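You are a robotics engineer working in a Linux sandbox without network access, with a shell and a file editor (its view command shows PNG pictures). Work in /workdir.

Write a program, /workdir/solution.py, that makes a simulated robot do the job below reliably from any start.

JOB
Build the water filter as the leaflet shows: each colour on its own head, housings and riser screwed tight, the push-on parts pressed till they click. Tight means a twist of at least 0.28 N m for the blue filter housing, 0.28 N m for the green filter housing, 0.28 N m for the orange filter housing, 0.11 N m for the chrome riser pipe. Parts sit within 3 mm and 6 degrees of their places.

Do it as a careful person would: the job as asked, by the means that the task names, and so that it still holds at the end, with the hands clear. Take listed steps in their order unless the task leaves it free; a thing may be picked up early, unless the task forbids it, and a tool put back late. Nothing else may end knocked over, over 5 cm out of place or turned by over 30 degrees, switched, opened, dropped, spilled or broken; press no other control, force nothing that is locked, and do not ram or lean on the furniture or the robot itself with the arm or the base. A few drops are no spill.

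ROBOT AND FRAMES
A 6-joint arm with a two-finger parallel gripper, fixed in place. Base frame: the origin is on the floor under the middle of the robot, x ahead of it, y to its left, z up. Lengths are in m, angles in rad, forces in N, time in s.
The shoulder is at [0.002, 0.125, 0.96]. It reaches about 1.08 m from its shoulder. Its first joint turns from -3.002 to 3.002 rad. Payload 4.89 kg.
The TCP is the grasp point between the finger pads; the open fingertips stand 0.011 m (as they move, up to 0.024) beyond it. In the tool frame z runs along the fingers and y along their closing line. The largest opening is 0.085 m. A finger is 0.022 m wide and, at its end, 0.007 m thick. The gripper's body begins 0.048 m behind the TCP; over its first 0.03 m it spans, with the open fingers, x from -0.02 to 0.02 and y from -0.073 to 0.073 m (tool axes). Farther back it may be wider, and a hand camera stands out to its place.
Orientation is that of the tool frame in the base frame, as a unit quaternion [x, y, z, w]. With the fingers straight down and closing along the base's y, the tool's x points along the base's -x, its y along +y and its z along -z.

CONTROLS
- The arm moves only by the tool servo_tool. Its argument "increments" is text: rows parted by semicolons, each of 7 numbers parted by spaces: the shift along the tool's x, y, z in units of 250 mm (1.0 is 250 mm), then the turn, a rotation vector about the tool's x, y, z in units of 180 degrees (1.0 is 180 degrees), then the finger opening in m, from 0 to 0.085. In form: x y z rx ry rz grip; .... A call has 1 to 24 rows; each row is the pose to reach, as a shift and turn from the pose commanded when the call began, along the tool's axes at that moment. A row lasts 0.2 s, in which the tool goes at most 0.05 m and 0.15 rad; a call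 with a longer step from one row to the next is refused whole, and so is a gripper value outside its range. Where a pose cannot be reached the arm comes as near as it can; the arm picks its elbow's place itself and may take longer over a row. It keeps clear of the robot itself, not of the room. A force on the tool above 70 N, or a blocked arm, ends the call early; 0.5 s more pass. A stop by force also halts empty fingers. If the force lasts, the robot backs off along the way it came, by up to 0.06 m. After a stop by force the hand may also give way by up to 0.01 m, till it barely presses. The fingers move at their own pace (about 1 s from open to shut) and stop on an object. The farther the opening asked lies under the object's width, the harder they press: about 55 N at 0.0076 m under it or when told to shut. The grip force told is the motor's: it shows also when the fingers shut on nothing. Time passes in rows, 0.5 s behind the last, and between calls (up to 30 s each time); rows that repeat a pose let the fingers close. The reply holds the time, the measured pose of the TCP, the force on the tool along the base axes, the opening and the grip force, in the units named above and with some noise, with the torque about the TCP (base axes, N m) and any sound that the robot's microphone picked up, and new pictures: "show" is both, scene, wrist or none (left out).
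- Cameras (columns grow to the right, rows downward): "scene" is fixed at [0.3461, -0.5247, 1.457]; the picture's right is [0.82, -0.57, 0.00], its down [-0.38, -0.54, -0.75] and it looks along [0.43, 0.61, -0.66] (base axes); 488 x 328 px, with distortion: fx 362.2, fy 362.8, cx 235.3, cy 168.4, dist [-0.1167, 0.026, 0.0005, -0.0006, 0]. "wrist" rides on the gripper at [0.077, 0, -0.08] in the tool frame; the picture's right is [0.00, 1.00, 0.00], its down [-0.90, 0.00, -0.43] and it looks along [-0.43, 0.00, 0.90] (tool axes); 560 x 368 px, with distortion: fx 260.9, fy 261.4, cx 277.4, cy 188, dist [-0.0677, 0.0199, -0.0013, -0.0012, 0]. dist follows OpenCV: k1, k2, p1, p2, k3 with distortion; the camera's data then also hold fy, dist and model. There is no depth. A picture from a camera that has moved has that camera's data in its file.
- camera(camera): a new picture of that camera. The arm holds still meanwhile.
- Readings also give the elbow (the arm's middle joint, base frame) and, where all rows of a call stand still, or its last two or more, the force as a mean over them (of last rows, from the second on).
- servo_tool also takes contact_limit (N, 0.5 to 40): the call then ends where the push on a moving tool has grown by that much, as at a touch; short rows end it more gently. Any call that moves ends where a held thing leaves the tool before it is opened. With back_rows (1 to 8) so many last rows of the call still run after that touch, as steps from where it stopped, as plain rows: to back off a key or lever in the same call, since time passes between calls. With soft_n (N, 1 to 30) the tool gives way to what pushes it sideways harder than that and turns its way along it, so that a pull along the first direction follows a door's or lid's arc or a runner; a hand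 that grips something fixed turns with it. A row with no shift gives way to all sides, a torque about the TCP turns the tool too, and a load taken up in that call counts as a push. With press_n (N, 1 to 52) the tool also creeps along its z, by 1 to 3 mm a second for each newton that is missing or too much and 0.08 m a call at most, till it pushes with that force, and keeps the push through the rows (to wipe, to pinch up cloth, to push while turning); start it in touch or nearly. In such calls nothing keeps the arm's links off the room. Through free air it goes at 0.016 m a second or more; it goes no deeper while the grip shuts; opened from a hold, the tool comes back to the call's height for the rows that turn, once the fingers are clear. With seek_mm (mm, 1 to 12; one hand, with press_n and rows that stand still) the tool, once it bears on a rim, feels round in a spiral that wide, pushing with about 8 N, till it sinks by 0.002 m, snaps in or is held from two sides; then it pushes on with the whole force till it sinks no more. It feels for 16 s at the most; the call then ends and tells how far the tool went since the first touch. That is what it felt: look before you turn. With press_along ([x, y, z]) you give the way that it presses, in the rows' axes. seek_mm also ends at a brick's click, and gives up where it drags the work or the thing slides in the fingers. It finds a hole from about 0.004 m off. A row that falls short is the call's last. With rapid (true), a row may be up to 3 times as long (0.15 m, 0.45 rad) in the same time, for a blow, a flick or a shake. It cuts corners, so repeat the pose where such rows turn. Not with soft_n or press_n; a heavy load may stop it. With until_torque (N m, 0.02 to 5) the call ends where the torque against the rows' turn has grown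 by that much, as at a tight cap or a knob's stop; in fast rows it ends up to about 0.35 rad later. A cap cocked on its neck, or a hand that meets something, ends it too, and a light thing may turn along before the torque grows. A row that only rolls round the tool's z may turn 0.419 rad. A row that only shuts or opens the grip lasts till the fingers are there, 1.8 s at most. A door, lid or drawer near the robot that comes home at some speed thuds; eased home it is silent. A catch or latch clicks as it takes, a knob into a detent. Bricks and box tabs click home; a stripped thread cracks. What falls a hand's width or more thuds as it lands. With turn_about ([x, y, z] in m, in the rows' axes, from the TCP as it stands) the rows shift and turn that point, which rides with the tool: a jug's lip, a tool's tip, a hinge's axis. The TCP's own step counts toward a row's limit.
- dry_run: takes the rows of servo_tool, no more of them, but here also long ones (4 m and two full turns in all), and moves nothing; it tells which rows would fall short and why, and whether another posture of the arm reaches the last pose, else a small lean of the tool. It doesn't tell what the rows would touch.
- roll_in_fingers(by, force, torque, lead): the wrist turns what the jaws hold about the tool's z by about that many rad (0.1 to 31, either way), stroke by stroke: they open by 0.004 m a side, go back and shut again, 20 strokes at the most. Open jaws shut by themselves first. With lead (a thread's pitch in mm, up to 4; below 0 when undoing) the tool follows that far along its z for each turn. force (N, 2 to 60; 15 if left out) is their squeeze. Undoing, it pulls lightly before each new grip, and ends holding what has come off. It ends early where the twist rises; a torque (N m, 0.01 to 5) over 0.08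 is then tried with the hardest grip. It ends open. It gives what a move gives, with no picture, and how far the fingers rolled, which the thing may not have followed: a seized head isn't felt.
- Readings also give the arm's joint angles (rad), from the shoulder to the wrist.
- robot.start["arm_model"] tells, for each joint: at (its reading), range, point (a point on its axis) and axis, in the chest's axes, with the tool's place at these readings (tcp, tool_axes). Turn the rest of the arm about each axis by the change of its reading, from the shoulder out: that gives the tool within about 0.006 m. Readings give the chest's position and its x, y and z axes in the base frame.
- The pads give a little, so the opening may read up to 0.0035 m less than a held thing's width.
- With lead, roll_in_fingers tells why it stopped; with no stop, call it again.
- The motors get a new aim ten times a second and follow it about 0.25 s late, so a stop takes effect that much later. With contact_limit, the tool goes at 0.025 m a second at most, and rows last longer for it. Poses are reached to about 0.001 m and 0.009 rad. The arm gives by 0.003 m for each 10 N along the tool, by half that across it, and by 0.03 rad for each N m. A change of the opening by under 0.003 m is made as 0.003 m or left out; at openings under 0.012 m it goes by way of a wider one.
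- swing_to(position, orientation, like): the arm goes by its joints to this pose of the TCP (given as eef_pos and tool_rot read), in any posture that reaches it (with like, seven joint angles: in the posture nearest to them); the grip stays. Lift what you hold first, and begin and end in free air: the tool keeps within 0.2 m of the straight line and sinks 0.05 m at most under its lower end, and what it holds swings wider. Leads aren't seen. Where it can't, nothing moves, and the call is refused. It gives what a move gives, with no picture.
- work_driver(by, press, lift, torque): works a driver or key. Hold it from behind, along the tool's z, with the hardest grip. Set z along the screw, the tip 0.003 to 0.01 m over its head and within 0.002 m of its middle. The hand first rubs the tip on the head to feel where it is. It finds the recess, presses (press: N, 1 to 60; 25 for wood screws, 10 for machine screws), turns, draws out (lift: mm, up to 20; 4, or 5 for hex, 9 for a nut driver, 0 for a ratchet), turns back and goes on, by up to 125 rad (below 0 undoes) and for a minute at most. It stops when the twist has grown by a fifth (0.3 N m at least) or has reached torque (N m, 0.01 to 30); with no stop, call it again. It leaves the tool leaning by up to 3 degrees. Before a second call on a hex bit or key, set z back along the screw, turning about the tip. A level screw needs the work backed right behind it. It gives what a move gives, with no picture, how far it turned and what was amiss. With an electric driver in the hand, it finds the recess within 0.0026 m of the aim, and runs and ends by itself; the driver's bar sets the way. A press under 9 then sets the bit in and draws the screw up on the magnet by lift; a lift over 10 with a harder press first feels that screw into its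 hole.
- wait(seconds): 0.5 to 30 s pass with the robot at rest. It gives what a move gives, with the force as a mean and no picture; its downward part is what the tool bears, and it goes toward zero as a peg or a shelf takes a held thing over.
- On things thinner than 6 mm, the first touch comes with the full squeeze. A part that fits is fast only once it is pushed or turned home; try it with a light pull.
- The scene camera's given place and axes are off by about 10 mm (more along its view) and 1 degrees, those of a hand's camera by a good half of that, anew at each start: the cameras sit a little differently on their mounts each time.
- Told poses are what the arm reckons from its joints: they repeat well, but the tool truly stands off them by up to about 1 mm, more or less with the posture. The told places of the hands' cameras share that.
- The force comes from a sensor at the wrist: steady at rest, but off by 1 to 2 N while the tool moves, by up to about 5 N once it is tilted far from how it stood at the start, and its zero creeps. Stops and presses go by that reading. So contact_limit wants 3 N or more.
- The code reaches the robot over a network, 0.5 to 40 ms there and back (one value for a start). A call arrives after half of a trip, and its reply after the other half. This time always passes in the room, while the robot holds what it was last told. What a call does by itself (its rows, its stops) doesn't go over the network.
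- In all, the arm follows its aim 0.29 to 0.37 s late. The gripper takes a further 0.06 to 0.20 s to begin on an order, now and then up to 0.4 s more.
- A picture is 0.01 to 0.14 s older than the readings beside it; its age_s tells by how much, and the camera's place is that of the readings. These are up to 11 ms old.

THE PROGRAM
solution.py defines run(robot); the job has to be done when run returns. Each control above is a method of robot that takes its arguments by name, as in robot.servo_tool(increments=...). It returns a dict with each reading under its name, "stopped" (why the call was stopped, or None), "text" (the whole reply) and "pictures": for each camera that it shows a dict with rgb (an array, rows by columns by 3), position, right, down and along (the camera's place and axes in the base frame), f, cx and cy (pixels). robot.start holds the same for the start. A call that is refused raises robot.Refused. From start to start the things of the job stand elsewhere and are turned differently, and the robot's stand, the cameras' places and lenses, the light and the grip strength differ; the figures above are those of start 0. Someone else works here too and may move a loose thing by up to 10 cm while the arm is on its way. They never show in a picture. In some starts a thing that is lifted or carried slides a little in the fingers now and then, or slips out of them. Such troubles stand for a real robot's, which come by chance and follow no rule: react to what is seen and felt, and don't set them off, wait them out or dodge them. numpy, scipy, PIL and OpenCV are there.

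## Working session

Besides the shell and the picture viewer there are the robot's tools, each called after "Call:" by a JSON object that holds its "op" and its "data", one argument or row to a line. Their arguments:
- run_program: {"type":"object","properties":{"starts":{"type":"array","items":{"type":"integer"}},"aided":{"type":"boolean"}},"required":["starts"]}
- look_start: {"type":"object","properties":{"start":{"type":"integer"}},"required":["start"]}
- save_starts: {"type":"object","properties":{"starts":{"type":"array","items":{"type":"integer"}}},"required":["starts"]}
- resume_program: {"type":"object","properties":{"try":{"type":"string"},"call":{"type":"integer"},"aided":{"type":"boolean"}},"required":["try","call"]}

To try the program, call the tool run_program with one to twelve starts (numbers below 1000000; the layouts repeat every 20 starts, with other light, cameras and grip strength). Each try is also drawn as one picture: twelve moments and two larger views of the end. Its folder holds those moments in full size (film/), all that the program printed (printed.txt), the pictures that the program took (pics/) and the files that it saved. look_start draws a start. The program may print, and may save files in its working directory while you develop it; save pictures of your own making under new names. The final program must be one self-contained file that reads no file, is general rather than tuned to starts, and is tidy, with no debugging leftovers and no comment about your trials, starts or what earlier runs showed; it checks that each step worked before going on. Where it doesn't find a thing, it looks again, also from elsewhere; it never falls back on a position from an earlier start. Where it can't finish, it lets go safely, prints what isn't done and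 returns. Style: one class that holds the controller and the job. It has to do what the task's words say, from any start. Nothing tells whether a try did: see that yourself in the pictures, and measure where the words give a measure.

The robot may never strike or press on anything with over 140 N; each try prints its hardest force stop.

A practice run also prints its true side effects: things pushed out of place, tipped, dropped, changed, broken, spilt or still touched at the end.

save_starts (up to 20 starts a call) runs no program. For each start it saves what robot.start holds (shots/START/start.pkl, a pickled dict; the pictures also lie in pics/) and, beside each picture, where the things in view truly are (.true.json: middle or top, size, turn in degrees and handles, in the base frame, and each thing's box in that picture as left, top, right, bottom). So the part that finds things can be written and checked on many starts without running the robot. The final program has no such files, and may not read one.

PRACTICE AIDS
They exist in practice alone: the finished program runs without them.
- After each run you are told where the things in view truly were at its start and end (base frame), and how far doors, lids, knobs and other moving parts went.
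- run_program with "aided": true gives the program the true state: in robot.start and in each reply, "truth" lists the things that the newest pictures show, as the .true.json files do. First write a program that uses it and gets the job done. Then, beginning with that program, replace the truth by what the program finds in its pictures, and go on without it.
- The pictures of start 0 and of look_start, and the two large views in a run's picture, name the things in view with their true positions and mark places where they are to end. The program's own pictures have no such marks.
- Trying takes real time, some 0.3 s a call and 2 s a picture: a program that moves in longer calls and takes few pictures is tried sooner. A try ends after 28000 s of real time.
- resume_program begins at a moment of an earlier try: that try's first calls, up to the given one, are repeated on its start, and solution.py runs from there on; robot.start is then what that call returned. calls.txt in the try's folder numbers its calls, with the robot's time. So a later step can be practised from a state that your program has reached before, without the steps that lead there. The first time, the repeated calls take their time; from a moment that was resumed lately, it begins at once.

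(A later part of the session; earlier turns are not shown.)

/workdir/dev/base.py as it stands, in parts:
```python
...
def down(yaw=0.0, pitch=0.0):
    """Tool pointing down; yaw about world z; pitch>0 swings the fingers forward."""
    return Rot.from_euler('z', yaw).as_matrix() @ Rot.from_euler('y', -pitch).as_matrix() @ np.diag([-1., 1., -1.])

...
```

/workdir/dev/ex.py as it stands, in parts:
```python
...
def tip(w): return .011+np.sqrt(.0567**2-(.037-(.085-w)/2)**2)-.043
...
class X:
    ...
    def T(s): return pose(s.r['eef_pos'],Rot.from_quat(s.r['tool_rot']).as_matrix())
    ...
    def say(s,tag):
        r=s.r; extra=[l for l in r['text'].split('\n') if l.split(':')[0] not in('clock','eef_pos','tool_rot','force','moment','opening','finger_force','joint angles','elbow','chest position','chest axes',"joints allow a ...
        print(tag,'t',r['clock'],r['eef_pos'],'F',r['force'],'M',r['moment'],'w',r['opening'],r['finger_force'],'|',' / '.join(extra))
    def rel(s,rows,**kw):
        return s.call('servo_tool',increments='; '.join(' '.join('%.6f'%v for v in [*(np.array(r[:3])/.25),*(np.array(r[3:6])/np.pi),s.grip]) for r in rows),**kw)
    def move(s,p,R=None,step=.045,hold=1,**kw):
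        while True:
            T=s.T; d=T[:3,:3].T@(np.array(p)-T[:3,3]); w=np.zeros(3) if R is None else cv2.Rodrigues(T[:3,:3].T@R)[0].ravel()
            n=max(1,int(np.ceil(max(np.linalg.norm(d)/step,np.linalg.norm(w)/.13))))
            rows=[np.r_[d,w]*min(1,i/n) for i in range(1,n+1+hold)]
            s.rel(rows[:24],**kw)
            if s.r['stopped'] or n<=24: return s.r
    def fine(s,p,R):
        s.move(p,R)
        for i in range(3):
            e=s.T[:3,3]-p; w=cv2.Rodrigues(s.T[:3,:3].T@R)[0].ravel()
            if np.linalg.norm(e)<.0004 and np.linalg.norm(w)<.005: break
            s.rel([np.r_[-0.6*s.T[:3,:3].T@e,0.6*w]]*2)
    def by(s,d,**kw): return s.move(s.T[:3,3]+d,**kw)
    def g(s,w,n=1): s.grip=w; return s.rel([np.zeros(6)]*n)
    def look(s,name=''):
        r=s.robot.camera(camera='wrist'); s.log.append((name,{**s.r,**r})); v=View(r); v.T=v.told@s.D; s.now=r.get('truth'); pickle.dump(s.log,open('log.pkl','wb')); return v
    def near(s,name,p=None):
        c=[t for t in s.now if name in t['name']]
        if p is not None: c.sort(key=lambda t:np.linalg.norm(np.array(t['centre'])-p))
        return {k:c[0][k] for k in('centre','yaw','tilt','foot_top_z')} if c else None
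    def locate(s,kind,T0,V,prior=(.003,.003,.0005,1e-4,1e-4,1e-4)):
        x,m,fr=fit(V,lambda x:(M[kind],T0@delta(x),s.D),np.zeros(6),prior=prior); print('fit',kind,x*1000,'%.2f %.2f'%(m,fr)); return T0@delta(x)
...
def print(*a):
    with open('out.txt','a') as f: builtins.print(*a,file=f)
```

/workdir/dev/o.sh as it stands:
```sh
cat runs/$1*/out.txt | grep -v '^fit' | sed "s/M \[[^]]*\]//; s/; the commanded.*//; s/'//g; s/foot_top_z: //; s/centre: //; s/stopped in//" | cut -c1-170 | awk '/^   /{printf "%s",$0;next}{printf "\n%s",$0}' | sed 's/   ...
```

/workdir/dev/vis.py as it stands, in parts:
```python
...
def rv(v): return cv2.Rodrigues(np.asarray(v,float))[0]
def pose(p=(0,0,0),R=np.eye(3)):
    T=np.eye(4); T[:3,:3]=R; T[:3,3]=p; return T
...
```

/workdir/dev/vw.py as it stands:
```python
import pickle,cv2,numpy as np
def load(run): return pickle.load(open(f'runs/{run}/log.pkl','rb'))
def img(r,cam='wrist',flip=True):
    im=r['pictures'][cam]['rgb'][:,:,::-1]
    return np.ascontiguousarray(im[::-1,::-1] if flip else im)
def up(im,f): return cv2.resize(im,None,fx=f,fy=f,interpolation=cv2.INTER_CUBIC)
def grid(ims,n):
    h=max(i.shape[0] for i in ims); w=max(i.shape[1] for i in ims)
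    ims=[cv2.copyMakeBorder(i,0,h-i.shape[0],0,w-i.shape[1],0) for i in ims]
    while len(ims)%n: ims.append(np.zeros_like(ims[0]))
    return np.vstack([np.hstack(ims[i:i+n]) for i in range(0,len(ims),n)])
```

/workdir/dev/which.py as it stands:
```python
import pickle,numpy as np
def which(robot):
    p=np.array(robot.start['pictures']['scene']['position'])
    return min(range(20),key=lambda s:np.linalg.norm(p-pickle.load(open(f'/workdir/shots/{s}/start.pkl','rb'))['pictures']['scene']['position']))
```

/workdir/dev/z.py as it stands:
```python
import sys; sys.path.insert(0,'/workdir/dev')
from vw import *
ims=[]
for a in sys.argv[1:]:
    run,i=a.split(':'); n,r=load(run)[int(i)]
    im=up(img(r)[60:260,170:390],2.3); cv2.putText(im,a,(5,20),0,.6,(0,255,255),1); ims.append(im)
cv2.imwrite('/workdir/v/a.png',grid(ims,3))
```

```bash
cd /workdir; sed -n 69,92p runs/011_start3/calls.txt | paste -sd' '; cat > solution.py <<'E'
import sys; sys.path.insert(0,'/workdir/dev')
from ex import *
def run(robot):
    x=X(robot,3); x.grip=.024
    p=np.array([.62,.06])
    def st(tag):
        x.say(tag); x.look(tag); t=x.near('ring',[*p,.75]); print('      tip %.4f'%(x.T[2,3]-tip(x.r['opening'])),t); return np.array(t['centre'])
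    x.move([*x.T[:2,3],.93]); x.move([*p,.93],down()); x.move([*p,.76]); st('hover')
    for w in (.030,.036,.042,.048,.052,.048,.044,.036,.028,.020):
        x.g(w,3); st('w %.3f'%w)
    x.move([*p,.7315+tip(.024)]); x.g(.066,3); c=st('open'); x.move([*p,.78])
    p=x.locate('ring',pose([*c[:2],.730]),[x.look('pre')])[:2,3]
    x.g(.058,2); x.fine(np.r_[p,.7303+tip(.052)],down()); x.g(.052,3); st('grip'); x.by([0,0,.005],step=.001); st('up')
    for w in (.048,.044,.036,.028,.020):
        x.g(w,3); st('w %.3f'%w)
E
```

```text
69 64.3 s wait 70 65.6 s servo_tool 71 67.8 s servo_tool 72 69.6 s servo_tool 73 69.6 s camera 74 70.7 s servo_tool 75 72.7 s servo_tool 76 72.7 s camera 77 73.8 s servo_tool 78 77.3 s wait 79 77.4 s camera 80 78.5 s servo_tool 81 79.6 s servo_tool 82 80.8 s servo_tool 83 81.9 s servo_tool 84 83.4 s servo_tool 85 83.4 s camera 86 85.3 s servo_tool 87 85.4 s camera 88 86.9 s servo_tool 89 86.9 s camera 90 90.5 s wait 91 90.5 s camera 92 91.6 s servo_tool
```

Call:
{"op": "resume_program", "data": {
  "try": "010_start3",
  "call": 68,
  "aided": true
}}

```text
start 3: the program ran to its end; ended at 102 s after 48 calls; force stops 1, the hardest at 70 N; side effects: wf seal2 is still touched; picture: runs/013_start3/film.png
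truly, at the start (base frame, m): water filter base middle [0.819, 0.208, 0.759], turned -87.0 degrees; black sealing ring middle [0.668, -0.045, 0.75], turned -84.0 degrees; black sealing ring middle [0.675, -0.12, 0.75], turned -84.0 degrees; black sealing ring middle [0.683, -0.196, 0.75], turned -84.0 degrees; sediment cartridge middle [0.748, 0.442, 0.754], turned -76.0 degrees; blue filter housing middle [0.795, 0.55, 0.793], turned -80.0 degrees; red vent cap middle [0.76, -0.05, 0.744], turned 66.0 degrees; carbon cartridge middle [0.68, 0.607, 0.775], turned -80.0 degrees; green filter housing middle [0.809, 0.473, 0.793], turned -80.0 degrees; red vent cap middle [0.728, -0.129, 0.744], turned 11.0 degrees; mineral cartridge middle [0.693, 0.533, 0.775], turned -80.0 degrees; orange filter housing middle [0.782, 0.628, 0.793], turned -80.0 degrees; red vent cap middle [0.844, -0.143, 0.744], turned -110.0 degrees; chrome riser pipe middle [0.828, -0.035, 0.801], turned -84.0 degrees; chrome swivel spout middle [0.801, -0.094, 0.749], turned 168.0 degrees; grey inlet elbow middle [0.834, -0.18, 0.751], turned -84.0 degrees
truly, at the end (base frame, m): water filter base middle [0.819, 0.208, 0.759], turned -87.0 degrees; black sealing ring middle [0.669, -0.044, 0.75], turned -78.0 degrees; black sealing ring middle [0.675, -0.119, 0.75], turned -77.0 degrees; black sealing ring middle [0.62, 0.063, 0.732], turned -75.0 degrees; sediment cartridge middle [0.748, 0.442, 0.754], turned -76.0 degrees; blue filter housing middle [0.795, 0.55, 0.793], turned -80.0 degrees; red vent cap middle [0.76, -0.049, 0.744], turned 66.0 degrees; carbon cartridge middle [0.68, 0.607, 0.775], turned -80.0 degrees; green filter housing middle [0.809, 0.473, 0.793], turned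 -80.0 degrees; red vent cap middle [0.728, -0.129, 0.744], turned 11.0 degrees; mineral cartridge middle [0.693, 0.533, 0.775], turned -80.0 degrees; orange filter housing middle [0.782, 0.628, 0.793], turned -80.0 degrees; red vent cap middle [0.844, -0.143, 0.744], turned -110.0 degrees; chrome riser pipe middle [0.828, -0.035, 0.801], turned -85.0 degrees; chrome swivel spout middle [0.802, -0.095, 0.746], turned -15.0 degrees; grey inlet elbow middle [0.834, -0.18, 0.751], turned -85.0 degrees
```

```bash
cd /workdir; sed -i "s/| awk/| sed 's,| mean force[^]]*\\\\],,; s,the held thing left the tool,LEFT,; s,t [0-9.]* \\\\[,[,' | awk/" dev/o.sh; sh dev/o.sh 013
```

```text
hover [0.6199, 0.0599, 0.7604] F [0.9, 0.7, -0.4] w 0.0252 4.7 | tip 0.7361 {[0.62, 0.061, 0.737], yaw: -75.0, tilt: 0, [0.735, 0.739]}
w 0.030 [0.6199, 0.0599, 0.7604] F [1.0, 0.4, -0.7] w 0.0297 0.0 tip 0.7365 {[0.62, 0.061, 0.732], yaw: -75.0, tilt: 0, [0.73, 0.734]}
w 0.036 [0.6199, 0.0599, 0.7604] F [0.9, 0.5, -0.7] w 0.0357 0.0 tip 0.7371 {[0.62, 0.061, 0.732], yaw: -75.0, tilt: 0, [0.73, 0.734]}
w 0.042 [0.6199, 0.0599, 0.7604] F [1.0, 0.8, -0.5] w 0.0416 0.1 tip 0.7378 {[0.62, 0.061, 0.732], yaw: -75.0, tilt: 0, [0.73, 0.734]}
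w 0.048 [0.6199, 0.0599, 0.7604] F [0.6, 0.7, -0.5] w 0.0476 0.1 tip 0.7387 {[0.62, 0.061, 0.732], yaw: -75.0, tilt: 0, [0.73, 0.734]}
w 0.052 [0.6199, 0.0599, 0.7604] F [0.5, 1.0, -0.4] w 0.0514 0.0 tip 0.7394 {[0.62, 0.061, 0.732], yaw: -75.0, tilt: 0, [0.73, 0.734]}
w 0.048 [0.6199, 0.0599, 0.7604] F [0.7, 0.4, -0.3] w 0.0476 0.1 tip 0.7387 {[0.62, 0.061, 0.732], yaw: -75.0, tilt: 0, [0.73, 0.734]}
w 0.044 [0.6199, 0.0599, 0.7604] F [0.8, 0.7, -0.9] w 0.0437 0.1 tip 0.7381 {[0.62, 0.061, 0.732], yaw: -75.0, tilt: 0, [0.73, 0.734]}
w 0.036 [0.6199, 0.0599, 0.7604] F [0.5, 0.5, -0.4] w 0.0357 0.1 tip 0.7371 {[0.62, 0.061, 0.732], yaw: -75.0, tilt: 0, [0.73, 0.734]}
w 0.028 [0.6199, 0.0599, 0.7604] F [1.0, 0.5, -0.3] w 0.0276 0.0 tip 0.7363 {[0.62, 0.061, 0.732], yaw: -75.0, tilt: 0, [0.73, 0.734]}
w 0.020 [0.6199, 0.0599, 0.7604] F [0.5, 0.6, -0.5] w 0.0196 0.1 tip 0.7359 {[0.62, 0.061, 0.732], yaw: -75.0, tilt: 0, [0.73, 0.734]}
open [0.6202, 0.0593, 0.7555] F [0.7, 0.5, -0.7] w 0.05 1.2 / stops so far: 1, the hardest at 70 N / row 1: the force on the too tip 0.7343 {[0.62, 0.06, 0.732], yaw: -75.0, tilt: 0, [0.73, 0.734]}
grip [0.618, 0.0588, 0.7512] F [0.4, 1.4, -0.3] w 0.0525 1.3 / stops so far: 1, the hardest at 70 N tip 0.7304 {[0.62, 0.06, 0.732], yaw: -75.0, tilt: 0, [0.73, 0.734]}
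up [0.618, 0.0586, 0.7562] F [0.2, 0.9, -0.6] w 0.0522 0.0 | stops so far: 1, the hardest at 70 N tip 0.7354 {[0.62, 0.06, 0.732], yaw: -75.0, tilt: 0, [0.73, 0.734]}
w 0.048 [0.6181, 0.0586, 0.7562] F [0.4, 0.9, -0.6] w 0.0479 0.0 / stops so far: 1, the hardest at 70 N tip 0.7346 {[0.62, 0.06, 0.732], yaw: -75.0, tilt: 0, [0.73, 0.734]}
w 0.044 [0.6181, 0.0585, 0.7562] F [0.3, 1.1, -0.7] w 0.0441 0.0 / stops so far: 1, the hardest at 70 N tip 0.7340 {[0.62, 0.06, 0.732], yaw: -75.0, tilt: 0, [0.73, 0.734]}
w 0.036 [0.6181, 0.0589, 0.7567] F [0.6, -0.1, 1.4] w 0.036 0.2 / stops so far: 1, the hardest at 70 N tip 0.7334 {[0.62, 0.06, 0.732], yaw: -75.0, tilt: 0, [0.73, 0.734]}
w 0.028 [0.6184, 0.0585, 0.7572] F [0.8, -0.2, 1.2] w 0.028 0.5 / stops so far: 1, the hardest at 70 N tip 0.7331 {[0.62, 0.061, 0.732], yaw: -75.0, tilt: 0, [0.73, 0.734]}
w 0.020 [0.6177, 0.0587, 0.7567] F [1.6, -0.2, 1.4] w 0.0199 0.4 / stops so far: 1, the hardest at 70 N tip 0.7322 {[0.62, 0.063, 0.732], yaw: -75.0, tilt: 0, [0.73, 0.734]}
```

```bash
cd /workdir
cat > solution.py <<'E'
import sys; sys.path.insert(0,'/workdir/dev')
from ex import *
from which import which
Z=np.array([0,0,1.])
def lean(e,th):
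    z=-np.sin(th)*e-np.cos(th)*Z; y=np.cos(th)*e-np.sin(th)*Z
    return np.c_[np.cross(y,z),y,z]
def path(x,pts,step=.002,**kw):
    T=x.T; L=[]; a=T[:3,3]
    for b in pts:
        n=max(1,int(np.ceil(np.linalg.norm(b-a)/step))); L+=[np.r_[T[:3,:3].T@(a+(b-a)*i/n-T[:3,3]),0,0,0] for i in range(1,n+1)]; a=b
    return x.rel(L+L[-1:],**kw)
def run(robot):
    S=which(robot); x=X(robot,S)
    rings=sorted([t['centre'] for t in x.tr if 'ring' in t['name']],key=lambda c:-c[1])
    e=np.array([-1.,0,0])
    for k,c in enumerate(rings):
        th,s,push=[(20,5,6),(30,3,6),(25,4,10),(20,5,3),(30,3,3),(12,6,6)][(S*3+k)%6]; print('==',th,s,push); th=np.radians(th); s/=1000
        w=.03; x.grip=w; R=lean(e,th); x.move([*x.T[:2,3],.95]); x.move([*c[:2],.95],lean(e,0)); x.move([*c[:2],.83])
        P=x.locate('ring',pose([*c[:2],.748]),[x.look('pre')]); p=np.r_[P[:2,3],.750]
        def st(tag): x.say(tag); x.look(tag); t=x.near('ring',p); print('      ',np.round(1000*(np.array(t['centre'])-c)),t['tilt'])
        g=p+.02515*e+(.002-w/2)*R[:,1]+(s-tip(w))*R[:,2]
        x.move(g+.003*e-.03*R[:,2],R); x.fine(g+.003*e,R); st('ready')
        edge=g+w/2*R[:,1]+tip(w)*R[:,2]; o=g-edge; r0=(edge-p)@e
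        E=lambda r,z:np.r_[p[:2],z]+e*r+o
        path(x,[g,g+.0035*Z]); st('up1')
        path(x,[E(.0238,.7538)]); st('up2')
        path(x,[E(.0238-push/1000,.7542)]); st('push')
        x.by(.006*e+.002*Z); x.by(.04*Z); st('away')
E
```

```text
(no output)
```

Call:
{"op": "run_program", "data": {
  "starts": [0,1],
  "aided": true
}}

```text
start 0: the program ran to its end; ended at 55 s after 56 calls; force stops 0; side effects: none; picture: runs/014_start0/film.png
truly, at the start (base frame, m): water filter base middle [0.799, 0.202, 0.759], turned -94.0 degrees; black sealing ring middle [0.68, -0.034, 0.75], turned -90.0 degrees; black sealing ring middle [0.68, -0.11, 0.75], turned -90.0 degrees; black sealing ring middle [0.68, -0.186, 0.75], turned -90.0 degrees; sediment cartridge middle [0.674, 0.459, 0.754], turned 100.0 degrees; blue filter housing middle [0.787, 0.557, 0.793], turned -87.0 degrees; red vent cap middle [0.685, 0.062, 0.737], turned -149.0 degrees; carbon cartridge middle [0.679, 0.627, 0.775], turned -87.0 degrees; green filter housing middle [0.791, 0.478, 0.793], turned -87.0 degrees; red vent cap middle [0.752, -0.082, 0.744], turned -90.0 degrees; mineral cartridge middle [0.683, 0.551, 0.775], turned -87.0 degrees; orange filter housing middle [0.782, 0.636, 0.793], turned -87.0 degrees; red vent cap middle [0.827, -0.218, 0.744], turned 8.0 degrees; chrome riser pipe middle [0.84, -0.04, 0.801], turned -90.0 degrees; chrome swivel spout middle [0.816, -0.11, 0.772], turned -90.0 degrees; grey inlet elbow middle [0.749, -0.129, 0.745], turned -98.0 degrees
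truly, at the end (base frame, m): water filter base middle [0.799, 0.202, 0.759], turned -94.0 degrees; black sealing ring middle [0.69, -0.038, 0.749], turned -96.0 degrees; black sealing ring middle [0.686, -0.11, 0.75], turned -91.0 degrees; black sealing ring middle [0.685, -0.186, 0.75], turned -90.0 degrees; sediment cartridge middle [0.674, 0.459, 0.754], turned 100.0 degrees; blue filter housing middle [0.787, 0.557, 0.793], turned -87.0 degrees; red vent cap middle [0.685, 0.062, 0.737], turned -149.0 degrees; carbon cartridge middle [0.679, 0.627, 0.775], turned -87.0 degrees; green filter housing middle [0.791, 0.478, 0.793], turned -87.0 degrees; mineral cartridge middle [0.683, 0.551, 0.775], turned -87.0 degrees; orange filter housing middle [0.782, 0.636, 0.793], turned -87.0 degrees; red vent cap middle [0.83, -0.219, 0.744], turned 7.0 degrees; chrome riser pipe middle [0.845, -0.041, 0.801], turned -90.0 degrees; chrome swivel spout middle [0.821, -0.111, 0.772], turned -90.0 degrees; grey inlet elbow middle [0.754, -0.13, 0.745], turned -99.0 degrees; black flow knob middle [0.872, -0.181, 0.747], turned -52.0 degrees

start 1: the program ran to its end; ended at 53 s after 57 calls; force stops 0; side effects: none; picture: runs/014_start1/film.png
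truly, at the start (base frame, m): water filter base middle [0.68, 0.15, 0.759], turned -90.0 degrees; black sealing ring middle [0.575, -0.083, 0.75], turned -89.0 degrees; black sealing ring middle [0.576, -0.159, 0.75], turned -89.0 degrees; black sealing ring middle [0.577, -0.235, 0.75], turned -89.0 degrees; sediment cartridge middle [0.576, 0.272, 0.747], turned -121.0 degrees; blue filter housing middle [0.692, 0.489, 0.793], turned -81.0 degrees; red vent cap middle [0.569, 0.028, 0.737], turned -151.0 degrees; carbon cartridge middle [0.577, 0.548, 0.775], turned -81.0 degrees; green filter housing middle [0.704, 0.411, 0.793], turned -81.0 degrees; red vent cap middle [0.648, -0.13, 0.744], turned -89.0 degrees; mineral cartridge middle [0.589, 0.473, 0.775], turned -81.0 degrees; orange filter housing middle [0.68, 0.567, 0.793], turned -81.0 degrees; red vent cap middle [0.648, -0.182, 0.744], turned -89.0 degrees; chrome riser pipe middle [0.735, -0.087, 0.801], turned -89.0 degrees; chrome swivel spout middle [0.679, -0.107, 0.745], turned 126.0 degrees; grey inlet elbow middle [0.768, -0.235, 0.745], turned -44.0 degrees
truly, at the end (base frame, m): water filter base middle [0.68, 0.15, 0.759], turned -90.0 degrees; black sealing ring middle [0.578, -0.084, 0.75], turned -88.0 degrees; black sealing ring middle [0.579, -0.16, 0.75], turned -89.0 degrees; black sealing ring middle [0.581, -0.236, 0.75], turned -89.0 degrees; sediment cartridge middle [0.576, 0.272, 0.747], turned -121.0 degrees; blue filter housing middle [0.692, 0.489, 0.793], turned -81.0 degrees; red vent cap middle [0.569, 0.028, 0.737], turned -151.0 degrees; carbon cartridge middle [0.577, 0.548, 0.775], turned -81.0 degrees; green filter housing middle [0.704, 0.411, 0.793],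 turned -81.0 degrees; red vent cap middle [0.65, -0.13, 0.744], turned -89.0 degrees; mineral cartridge middle [0.589, 0.473, 0.775], turned -81.0 degrees; orange filter housing middle [0.68, 0.567, 0.793], turned -81.0 degrees; red vent cap middle [0.651, -0.182, 0.744], turned -89.0 degrees; chrome riser pipe middle [0.737, -0.086, 0.801], turned -89.0 degrees; chrome swivel spout middle [0.681, -0.107, 0.746], turned 127.0 degrees; grey inlet elbow middle [0.77, -0.234, 0.745], turned -43.0 degrees
```

```bash
cd /workdir; sh dev/o.sh 014; python3 dev/z.py 014_start0:{1,3,4,5,11,17} 014_start1:{5,11,17}
```

```text
== 20 5 6
ready [0.6582, -0.0338, 0.7723] F [0.4, -0.3, 1.5] w 0.0303 0.0 | [0. 0. 0.] 0
up1 [0.662, -0.0337, 0.7756] F [0.4, -0.6, 1.0] w 0.0303 0.1 | [2. 0. 1.] 5
up2 [0.6631, -0.0333, 0.7813] F [-0.2, -0.8, 0.2] w 0.0303 0.4 | [ 3. -1. 1.] 10
push [0.6694, -0.0353, 0.7825] F [-0.4, -1.3, 0.9] w 0.0303 0.3 | [ 9. -4. -1.] 24
away [0.6635, -0.0349, 0.8239] F [0.3, -0.7, 0.8] w 0.0303 0.0 | [ 8. -4. -1.] 24
== 30 3 6
ready [0.6569, -0.1104, 0.7745] F [-0.1, -0.4, 2.0] w 0.0303 0.0 | [2. 0. 0.] 0
up1 [0.6582, -0.11, 0.7785] F [-0.1, -0.5, 1.2] w 0.0303 0.0 | [3. 0. 1.] 3
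up2 [0.6599, -0.1098, 0.7808] F [-2.9, 0.1, 0.0] w 0.0303 1.7 | [4. 0. 1.] 3
push [0.6675, -0.1102, 0.7834] F [-0.6, -0.5, 1.4] w 0.0303 0.0 | [6. 0. 0.] 0
away [0.6611, -0.1101, 0.8255] F [0.0, -0.7, 1.2] w 0.0303 0.0 | [6. 0. 0.] 0
== 25 4 10
ready [0.6559, -0.1867, 0.7735] F [-0.2, -0.2, 1.7] w 0.0303 0.0 | [4. 0. 0.] 0
up1 [0.6581, -0.1863, 0.7769] F [0.6, -0.7, 0.6] w 0.0303 0.1 | [4. 0. 0.] 0
up2 [0.6605, -0.1866, 0.7817] F [0.2, -0.5, 0.8] w 0.0303 0.1 | [4. 0. 0.] 0
push [0.6705, -0.1871, 0.7825] F [-0.1, -0.3, 1.3] w 0.0303 0.0 | [5. 0. 0.] 0
away [0.6645, -0.1867, 0.8244] F [-0.3, -0.5, 1.1] w 0.0303 0.1 | [5. 0. 0.] 0
== 20 5 3
ready [0.5516, -0.0817, 0.7723] F [0.2, -0.1, 0.6] w 0.0304 0.2 | [0. 0. 0.] 0
up1 [0.5552, -0.0828, 0.7753] F [0.4, -0.4, -0.2] w 0.0304 0.1 | [0. 0. 1.] 2
up2 [0.5561, -0.0822, 0.7814] F [0.6, 0.0, -0.1] w 0.0304 0.2 | [1. 0. 1.] 4
push [0.5596, -0.0821, 0.7824] F [0.2, 0.1, -0.1] w 0.0304 0.0 | [2. 0. 0.] 0
away [0.5537, -0.0824, 0.8241] F [0.4, 0.4, -0.2] w 0.0304 0.1 | [2. 0. 0.] 0
== 30 3 3
ready [0.5485, -0.1587, 0.7746] F [0.8, 0.2, 0.3] w 0.0304 0.2 | [1. 0. 0.] 0
up1 [0.5516, -0.1582, 0.7785] F [0.5, 0.1, 0.0] w 0.0304 0.1 | [1. 0. 0.] 0
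up2 [0.5534, -0.159, 0.7818] F [0.4, 0.4, 0.3] w 0.0304 0.0 | [1. 0. 0.] 0
push [0.5557, -0.1577, 0.783] F [0.3, 0.3, 0.5] w 0.0304 0.0 | [1. 0. 0.] 0
away [0.5501, -0.158, 0.8243] F [0.7, 0.3, 0.1] w 0.0304 0.1 | [1. 0. 0.] 0
== 12 6 6
ready [0.5579, -0.2341, 0.7719] F [-0.8, 4.6, 12.8] w 0.0308 1.9 | [1. 0. 0.] 0
up1 [0.5607, -0.2342, 0.7719] F [-0.9, 3.9, 9.1] w 0.0313 1.5 | [1. 0. 0.] 0
up2 [0.5623, -0.2352, 0.7766] F [-1.2, -0.1, -0.8] w 0.0304 0.7 | [2. 0. 1.] 0
push [0.5683, -0.2342, 0.781] F [0.1, 0.0, 0.1] w 0.0304 0.1 | [ 4. -1. 0.] 0
away [0.5624, -0.2339, 0.8229] F [0.0, 0.1, -0.1] w 0.0304 0.1 | [ 4. -1. 0.] 0
```

View /workdir/v/a.png

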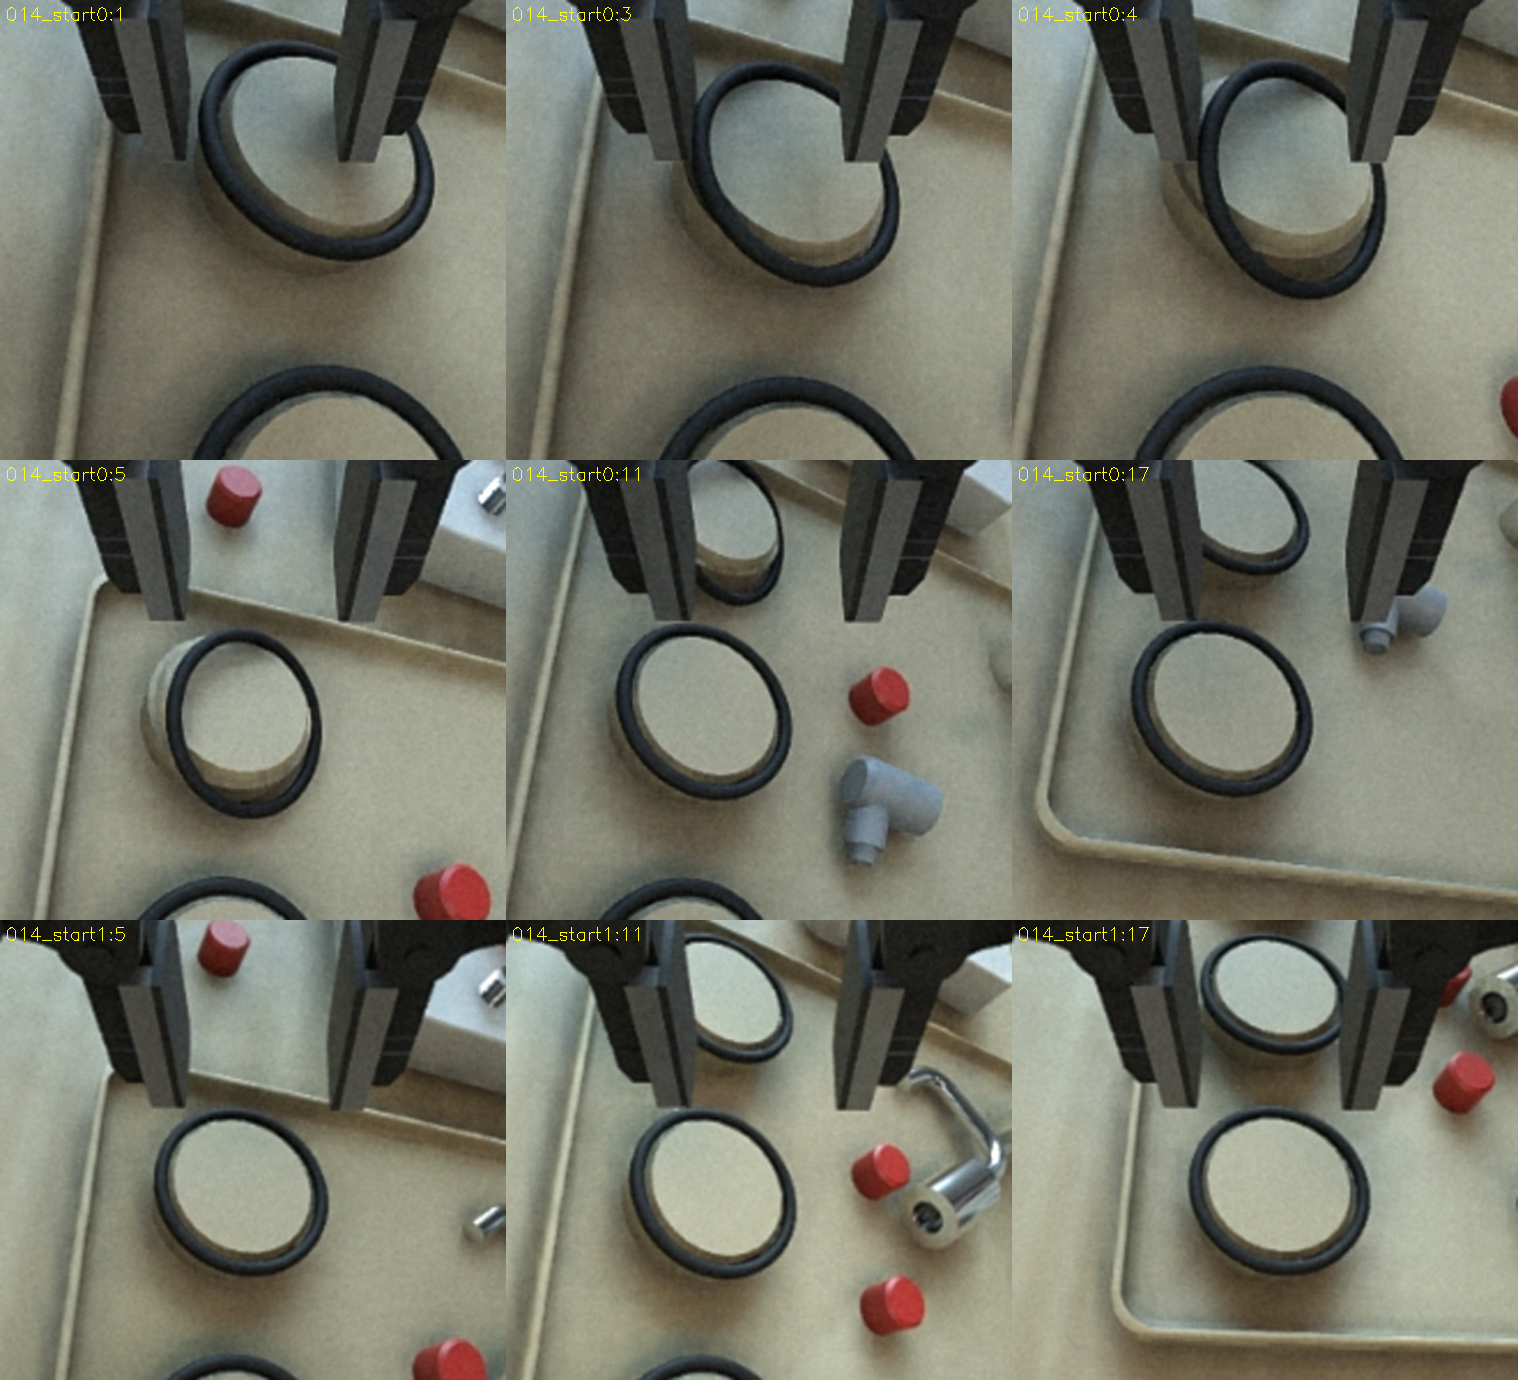

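```bash
cd /workdir; python3 - <<'E'
s=open('solution.py').read()
i=s.index('        th,s,push=')
s=s[:i]+'''        th,z0,push=[(30,.7452,10),(38,.7455,10),(45,.746,10)][(S+k)%3]; print('==',th,z0,push); th=np.radians(th)
        w=.03; x.grip=w; R=lean(e,th); x.move([*x.T[:2,3],.95]); x.move([*c[:2],.95],lean(e,0)); x.move([*c[:2],.83])
        P=x.locate('ring',pose([*c[:2],.748]),[x.look('pre')]); p=np.r_[P[:2,3],.750]
        def st(tag): x.say(tag); x.look(tag); t=x.near('ring',p); print('      ',np.round(1000*((x.T[:3,3]-o-p)@e),1),np.round(1000*(x.T[2,3]-o[2]),1),np.round(1000*(np.array(t['centre'])-c)),t['tilt'])
        o=-w/2*R[:,1]-tip(w)*R[:,2]
        E=lambda r,z:np.r_[p[:2],z]+e*r+o
        x.move(E(.031,.78),R); x.fine(E(.030,z0),R); st('ready')
        path(x,[E(.0232,z0)]); st('touch')
        path(x,[E(.0232,.7548)]); st('up')
        path(x,[E(.0232-push/1000,.7548)]); st('push')
        x.by(.006*e+.002*Z); x.by(.04*Z); st('away')
'''
open('solution.py','w').write(s)
E
```

```text
(no output)
```

Call:
{"op": "run_program", "data": {
  "starts": [0,1,2],
  "aided": true
}}

```text
start 0: the program ran to its end; ended at 56 s after 54 calls; force stops 0; side effects: none; picture: runs/015_start0/film.png
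truly, at the start (base frame, m): water filter base middle [0.799, 0.202, 0.759], turned -94.0 degrees; black sealing ring middle [0.68, -0.034, 0.75], turned -90.0 degrees; black sealing ring middle [0.68, -0.11, 0.75], turned -90.0 degrees; black sealing ring middle [0.68, -0.186, 0.75], turned -90.0 degrees; sediment cartridge middle [0.674, 0.459, 0.754], turned 100.0 degrees; blue filter housing middle [0.787, 0.557, 0.793], turned -87.0 degrees; red vent cap middle [0.685, 0.062, 0.737], turned -149.0 degrees; carbon cartridge middle [0.679, 0.627, 0.775], turned -87.0 degrees; green filter housing middle [0.791, 0.478, 0.793], turned -87.0 degrees; red vent cap middle [0.752, -0.082, 0.744], turned -90.0 degrees; mineral cartridge middle [0.683, 0.551, 0.775], turned -87.0 degrees; orange filter housing middle [0.782, 0.636, 0.793], turned -87.0 degrees; red vent cap middle [0.827, -0.218, 0.744], turned 8.0 degrees; chrome riser pipe middle [0.84, -0.04, 0.801], turned -90.0 degrees; chrome swivel spout middle [0.816, -0.11, 0.772], turned -90.0 degrees; grey inlet elbow middle [0.749, -0.129, 0.745], turned -98.0 degrees
truly, at the end (base frame, m): water filter base middle [0.799, 0.202, 0.759], turned -94.0 degrees; black sealing ring middle [0.695, -0.035, 0.75], turned -92.0 degrees; black sealing ring middle [0.692, -0.11, 0.75], turned -90.0 degrees; black sealing ring middle [0.691, -0.186, 0.75], turned -91.0 degrees; sediment cartridge middle [0.674, 0.459, 0.754], turned 100.0 degrees; blue filter housing middle [0.787, 0.557, 0.793], turned -87.0 degrees; red vent cap middle [0.685, 0.062, 0.737], turned -149.0 degrees; carbon cartridge middle [0.679, 0.627, 0.775], turned -87.0 degrees; green filter housing middle [0.791, 0.478, 0.793], turned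 -87.0 degrees; red vent cap middle [0.763, -0.082, 0.744], turned -90.0 degrees; mineral cartridge middle [0.683, 0.551, 0.775], turned -87.0 degrees; orange filter housing middle [0.782, 0.636, 0.793], turned -87.0 degrees; red vent cap middle [0.837, -0.218, 0.744], turned 7.0 degrees; chrome riser pipe middle [0.851, -0.04, 0.801], turned -90.0 degrees; chrome swivel spout middle [0.827, -0.11, 0.772], turned -90.0 degrees; grey inlet elbow middle [0.76, -0.129, 0.745], turned -99.0 degrees

start 1: the program ran to its end; ended at 58 s after 57 calls; force stops 0; side effects: none; picture: runs/015_start1/film.png
truly, at the start (base frame, m): water filter base middle [0.68, 0.15, 0.759], turned -90.0 degrees; black sealing ring middle [0.575, -0.083, 0.75], turned -89.0 degrees; black sealing ring middle [0.576, -0.159, 0.75], turned -89.0 degrees; black sealing ring middle [0.577, -0.235, 0.75], turned -89.0 degrees; sediment cartridge middle [0.576, 0.272, 0.747], turned -121.0 degrees; blue filter housing middle [0.692, 0.489, 0.793], turned -81.0 degrees; red vent cap middle [0.569, 0.028, 0.737], turned -151.0 degrees; carbon cartridge middle [0.577, 0.548, 0.775], turned -81.0 degrees; green filter housing middle [0.704, 0.411, 0.793], turned -81.0 degrees; red vent cap middle [0.648, -0.13, 0.744], turned -89.0 degrees; mineral cartridge middle [0.589, 0.473, 0.775], turned -81.0 degrees; orange filter housing middle [0.68, 0.567, 0.793], turned -81.0 degrees; red vent cap middle [0.648, -0.182, 0.744], turned -89.0 degrees; chrome riser pipe middle [0.735, -0.087, 0.801], turned -89.0 degrees; chrome swivel spout middle [0.679, -0.107, 0.745], turned 126.0 degrees; grey inlet elbow middle [0.768, -0.235, 0.745], turned -44.0 degrees
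truly, at the end (base frame, m): water filter base middle [0.68, 0.15, 0.759], turned -90.0 degrees; black sealing ring middle [0.591, -0.087, 0.749], turned -94.0 degrees; black sealing ring middle [0.59, -0.163, 0.749], turned -98.0 degrees; black sealing ring middle [0.586, -0.235, 0.75], turned -90.0 degrees; sediment cartridge middle [0.576, 0.272, 0.747], turned -121.0 degrees; blue filter housing middle [0.692, 0.489, 0.793], turned -81.0 degrees; red vent cap middle [0.569, 0.028, 0.737], turned -151.0 degrees; carbon cartridge middle [0.577, 0.548, 0.775], turned -81.0 degrees; green filter housing middle [0.704, 0.411, 0.793], turned -81.0 degrees; red vent cap middle [0.657, -0.131, 0.744], turned -90.0 degrees; mineral cartridge middle [0.589, 0.473, 0.775], turned -81.0 degrees; orange filter housing middle [0.68, 0.567, 0.793], turned -81.0 degrees; red vent cap middle [0.657, -0.183, 0.744], turned -90.0 degrees; chrome riser pipe middle [0.744, -0.088, 0.801], turned -89.0 degrees; chrome swivel spout middle [0.688, -0.108, 0.746], turned 126.0 degrees; grey inlet elbow middle [0.775, -0.237, 0.745], turned -44.0 degrees

start 2: the program ran to its end; ended at 59 s after 55 calls; force stops 0; side effects: none; picture: runs/015_start2/film.png
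truly, at the start (base frame, m): water filter base middle [0.73, 0.25, 0.759], turned -90.0 degrees; black sealing ring middle [0.613, 0.021, 0.75], turned -90.0 degrees; black sealing ring middle [0.612, -0.055, 0.75], turned -90.0 degrees; black sealing ring middle [0.612, -0.131, 0.75], turned -90.0 degrees; sediment cartridge middle [0.606, 0.404, 0.747], turned 154.0 degrees; blue filter housing middle [0.746, 0.576, 0.793], turned -100.0 degrees; red vent cap middle [0.83, 0.098, 0.737], turned 100.0 degrees; carbon cartridge middle [0.657, 0.669, 0.775], turned -100.0 degrees; green filter housing middle [0.732, 0.498, 0.793], turned -100.0 degrees; red vent cap middle [0.747, -0.123, 0.744], turned 176.0 degrees; mineral cartridge middle [0.644, 0.594, 0.775], turned -100.0 degrees; orange filter housing middle [0.76, 0.654, 0.793], turned -100.0 degrees; red vent cap middle [0.747, -0.157, 0.744], turned 0.0 degrees; chrome riser pipe middle [0.773, 0.015, 0.801], turned -90.0 degrees; chrome swivel spout middle [0.797, -0.064, 0.749], turned 71.0 degrees; grey inlet elbow middle [0.799, -0.141, 0.745], turned -43.0 degrees
truly, at the end (base frame, m): water filter base middle [0.73, 0.25, 0.759], turned -90.0 degrees; black sealing ring middle [0.614, 0.021, 0.75], turned -91.0 degrees; black sealing ring middle [0.613, -0.055, 0.75], turned -89.0 degrees; black sealing ring middle [0.613, -0.131, 0.75], turned -90.0 degrees; sediment cartridge middle [0.606, 0.404, 0.747], turned 154.0 degrees; blue filter housing middle [0.746, 0.576, 0.793], turned -100.0 degrees; red vent cap middle [0.83, 0.098, 0.737], turned 100.0 degrees; carbon cartridge middle [0.657, 0.669, 0.775], turned -100.0 degrees; green filter housing middle [0.732, 0.498, 0.793], turned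 -100.0 degrees; red vent cap middle [0.747, -0.123, 0.744], turned 176.0 degrees; mineral cartridge middle [0.644, 0.594, 0.775], turned -100.0 degrees; orange filter housing middle [0.76, 0.654, 0.793], turned -100.0 degrees; red vent cap middle [0.747, -0.157, 0.744], turned 0.0 degrees; chrome riser pipe middle [0.773, 0.015, 0.801], turned -90.0 degrees; chrome swivel spout middle [0.797, -0.064, 0.749], turned 70.0 degrees; grey inlet elbow middle [0.799, -0.141, 0.745], turned -43.0 degrees
```

```bash
cd /workdir; ls runs | tail -3; sh dev/o.sh 015 | sed 's/\[0\.[0-9]*, [^]]*\] F/F/'
```

```text
015_start0
015_start1
015_start2

== 30 0.7452 10
ready F [0.3, 0.2, 1.6] w 0.0303 0.0 | 30.0 744.9 [0. 0. 0.] 0
touch F [-2.8, -0.1, 1.7] w 0.0303 1.9 | 24.3 745.0 [1. 0. 1.] 0
up F [0.0, -0.7, 1.5] w 0.0303 0.0 | 22.5 754.8 [ 4. -1. 1.] 13
push F [-4.3, -1.0, 3.0] w 0.0303 1.5 | 14.0 756.3 [12. 0. 0.] 15
away F [0.2, -0.1, 1.6] w 0.0303 0.1 | 19.2 797.2 [11. 0. 0.] 15
== 38 0.7455 10
ready F [0.0, -0.6, 6.0] w 0.03 0.1 | 30.1 745.4 [6. 1. 0.] 0
touch F [-3.1, -0.9, 6.8] w 0.0303 0.5 | 23.8 746.5 [8. 1. 0.] 0
up F [-0.2, -0.4, 1.4] w 0.0303 0.1 | 22.7 752.7 [8. 1. 0.] 0
push F [-1.0, -0.5, 4.2] w 0.0303 0.4 | 13.7 755.1 [9. 1. 0.] 0
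away F [-0.2, 0.1, 1.5] w 0.0303 0.1 | 19.1 796.8 [9. 1. 0.] 0
== 45 0.746 10
ready F [-3.0, 1.2, 8.3] w 0.03 0.1 | 30.0 746.6 [6. 1. 0.] 0
touch F [-10.5, 1.4, 14.0] w 0.0303 0.6 | 25.2 747.7 [10. 0. 0.] 0
up F [-0.9, -0.1, 1.6] w 0.0303 0.1 | 20.0 750.7 [11. 0. 0.] 0
push F [-2.0, 0.0, 4.8] w 0.03 0.1 | 14.4 755.5 [12. 0. 1.] 0
away F [-0.3, -0.5, 1.9] w 0.0303 0.1 | 19.5 797.5 [11. 0. 0.] 0
== 38 0.7455 10
ready F [-3.0, -1.5, 10.9] w 0.0304 0.0 | 30.6 746.3 [0. 0. 0.] 0
touch F [-1.4, 1.2, 1.8] w 0.0308 0.8 | 22.3 742.3 [0. 0. 0.] 0
up F [1.1, 0.5, 0.3] w 0.0304 0.2 | 23.1 754.3 [ 2. -1. 4.] 9
push F [0.5, 0.4, 0.5] w 0.0304 0.1 | 12.7 755.7 [12. -3. -1.] 24
away F [0.9, 0.6, 0.2] w 0.0304 0.1 | 18.8 797.6 [12. -3. -1.] 24
== 45 0.746 10
ready F [0.2, 0.5, 5.4] w 0.0304 0.1 | 28.8 745.7 [4. 0. 0.] 0
touch F [1.8, 0.3, 3.8] w 0.0299 0.1 | 23.3 745.2 [5. 0. 0.] 0
up F [1.1, 0.5, 0.6] w 0.0304 0.1 | 22.9 753.8 [6. 0. 1.] 6
push F [0.8, 0.8, 1.0] w 0.0304 0.1 | 13.3 755.1 [15. -4. -1.] 24
away F [0.9, 0.8, 0.3] w 0.0304 0.1 | 19.7 797.2 [14. -4. -1.] 24
== 30 0.7452 10
ready F [-0.9, 1.1, 6.1] w 0.0304 0.0 | 30.8 745.6 [8. 0. 0.] 0
touch F [1.2, 0.1, 1.0] w 0.0304 0.2 | 21.9 743.7 [9. 0. 0.] 0
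up F [0.6, 0.5, 0.5] w 0.0304 0.1 | 24.2 754.4 [9. 0. 0.] 0
push F [0.7, 0.5, 0.5] w 0.0304 0.1 | 12.7 754.8 [9. 0. 0.] 0
away F [0.7, 0.6, 0.4] w 0.0304 0.1 | 18.8 797.1 [9. 0. 0.] 0
== 45 0.746 10
ready F [-1.6, -3.6, 6.2] w 0.03 0.2 | 30.4 746.7 [0. 0. 0.] 0
touch F [1.8, -3.6, 2.0] w 0.03 0.0 | 21.9 744.0 [0. 0. 0.] 0
up F [0.9, -2.8, -0.5] w 0.03 0.0 | 23.1 753.7 [0. 0. 0.] 0
push F [0.1, -3.0, 1.2] w 0.03 0.0 | 13.8 755.5 [1. 0. 0.] 0
away F [1.1, -3.4, -0.9] w 0.03 0.1 | 19.6 797.6 [1. 0. 0.] 0
== 30 0.7452 10
ready F [0.8, -3.2, -0.7] w 0.03 0.2 | 30.1 745.1 [0. 0. 0.] 0
touch F [0.8, -2.9, -0.4] w 0.03 0.0 | 23.4 745.1 [1. 0. 0.] 0
up F [1.0, -2.8, 0.2] w 0.03 0.2 | 23.3 754.6 [2. 0. 1.] 3
push F [0.7, -2.4, -0.2] w 0.03 0.1 | 12.8 754.5 [1. 0. 0.] 0
away F [1.5, -1.9, -0.1] w 0.03 0.1 | 18.6 796.9 [1. 0. 0.] 0
== 38 0.7455 10
ready F [1.8, -3.3, 1.3] w 0.03 0.0 | 29.3 745.5 [0. 0. 0.] 0
touch F [0.7, -2.7, -0.8] w 0.03 0.1 | 23.6 745.3 [1. 0. 1.] 0
up F [0.6, -3.0, -0.7] w 0.03 0.1 | 23.4 754.8 [1. 0. 0.] 0
push F [0.9, -3.1, -0.2] w 0.03 0.0 | 12.7 754.8 [1. 0. 0.] 0
away F [1.1, -3.1, -1.0] w 0.03 0.0 | 18.7 796.4 [1. 0. 0.] 0
```

```bash
cd /workdir; cat >> dev/ex.py <<'E'
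Z=np.array([0,0,1.])
def offset(x):
    b=[t for t in x.tr if 'base' in t['name']][0]['centre']; return np.r_[x.B[:2,3]-b[:2],0]
def track(x,poses,step=.002,astep=.04,**kw):
    """follow world poses, going on after a 'left the tool' stop"""
    a=x.T; W=[]
    for b in poses:
        w=cv2.Rodrigues(a[:3,:3].T@b[:3,:3])[0].ravel(); n=max(1,int(np.ceil(max(np.linalg.norm(b[:3,3]-a[:3,3])/step,np.linalg.norm(w)/astep))))
        W+=[pose(a[:3,3]+(b[:3,3]-a[:3,3])*i/n,a[:3,:3]@rv(w*i/n)) for i in range(1,n+1)]; a=b
    W.append(W[-1])
    import re
    while W:
        Ti=np.linalg.inv(x.T); x.rel([np.r_[(Ti@w)[:3,3],cv2.Rodrigues((Ti@w)[:3,:3])[0].ravel()] for w in W[:24]],**kw)
        if x.r['stopped'] and 'left' not in x.r['text']: x.say('STOP'); return
        W=W[int(re.search(r'in row (\d+)',x.r['text']).group(1)) if x.r['stopped'] else 24:]
E
cat > solution.py <<'E'
import sys; sys.path.insert(0,'/workdir/dev')
from ex import *
from which import which
V=[(2.3,7,1,18,12),(5,0,5,0,12),(3.5,8,3.5,8,12),(3,9,3,15,9)]
def run(robot):
    S=which(robot); x=X(robot,S); off=offset(x)
    rings=sorted([t['centre'] for t in x.tr if 'ring' in t['name']],key=lambda c:-c[1])
    for k,c in enumerate(rings):
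        h1,a1,h2,a2,d=v=V[(S+k)%4]; print('==',v)
        x.grip=.064; x.move([*x.T[:2,3],.95]); x.move([*c[:2],.95],down()); x.move([*c[:2],.82]); x.look()
        c=np.array(x.near('ring',c)['centre']); p=c+off
        def st(tag): x.say(tag); x.look(tag); t=x.near('ring',p); print('      ',np.round(1000*(np.array(t['centre'])-c)),t['tilt'])
        x.fine(np.r_[p[:2],.743+tip(.054)],down()); x.g(.05,3); st('grip')
        H=np.linalg.inv(pose(p))@x.T
        at=lambda d,h,a:pose(p+[-d/1000,0,h/1000],rv([0,-np.radians(a),0]))@H
        track(x,[at(0,h1,a1)]); st('up'); track(x,[at(d,h2,a2)]); st('side'); x.g(.064,2); x.by(.04*Z); st('away')
E
```

```text
(no output)
```

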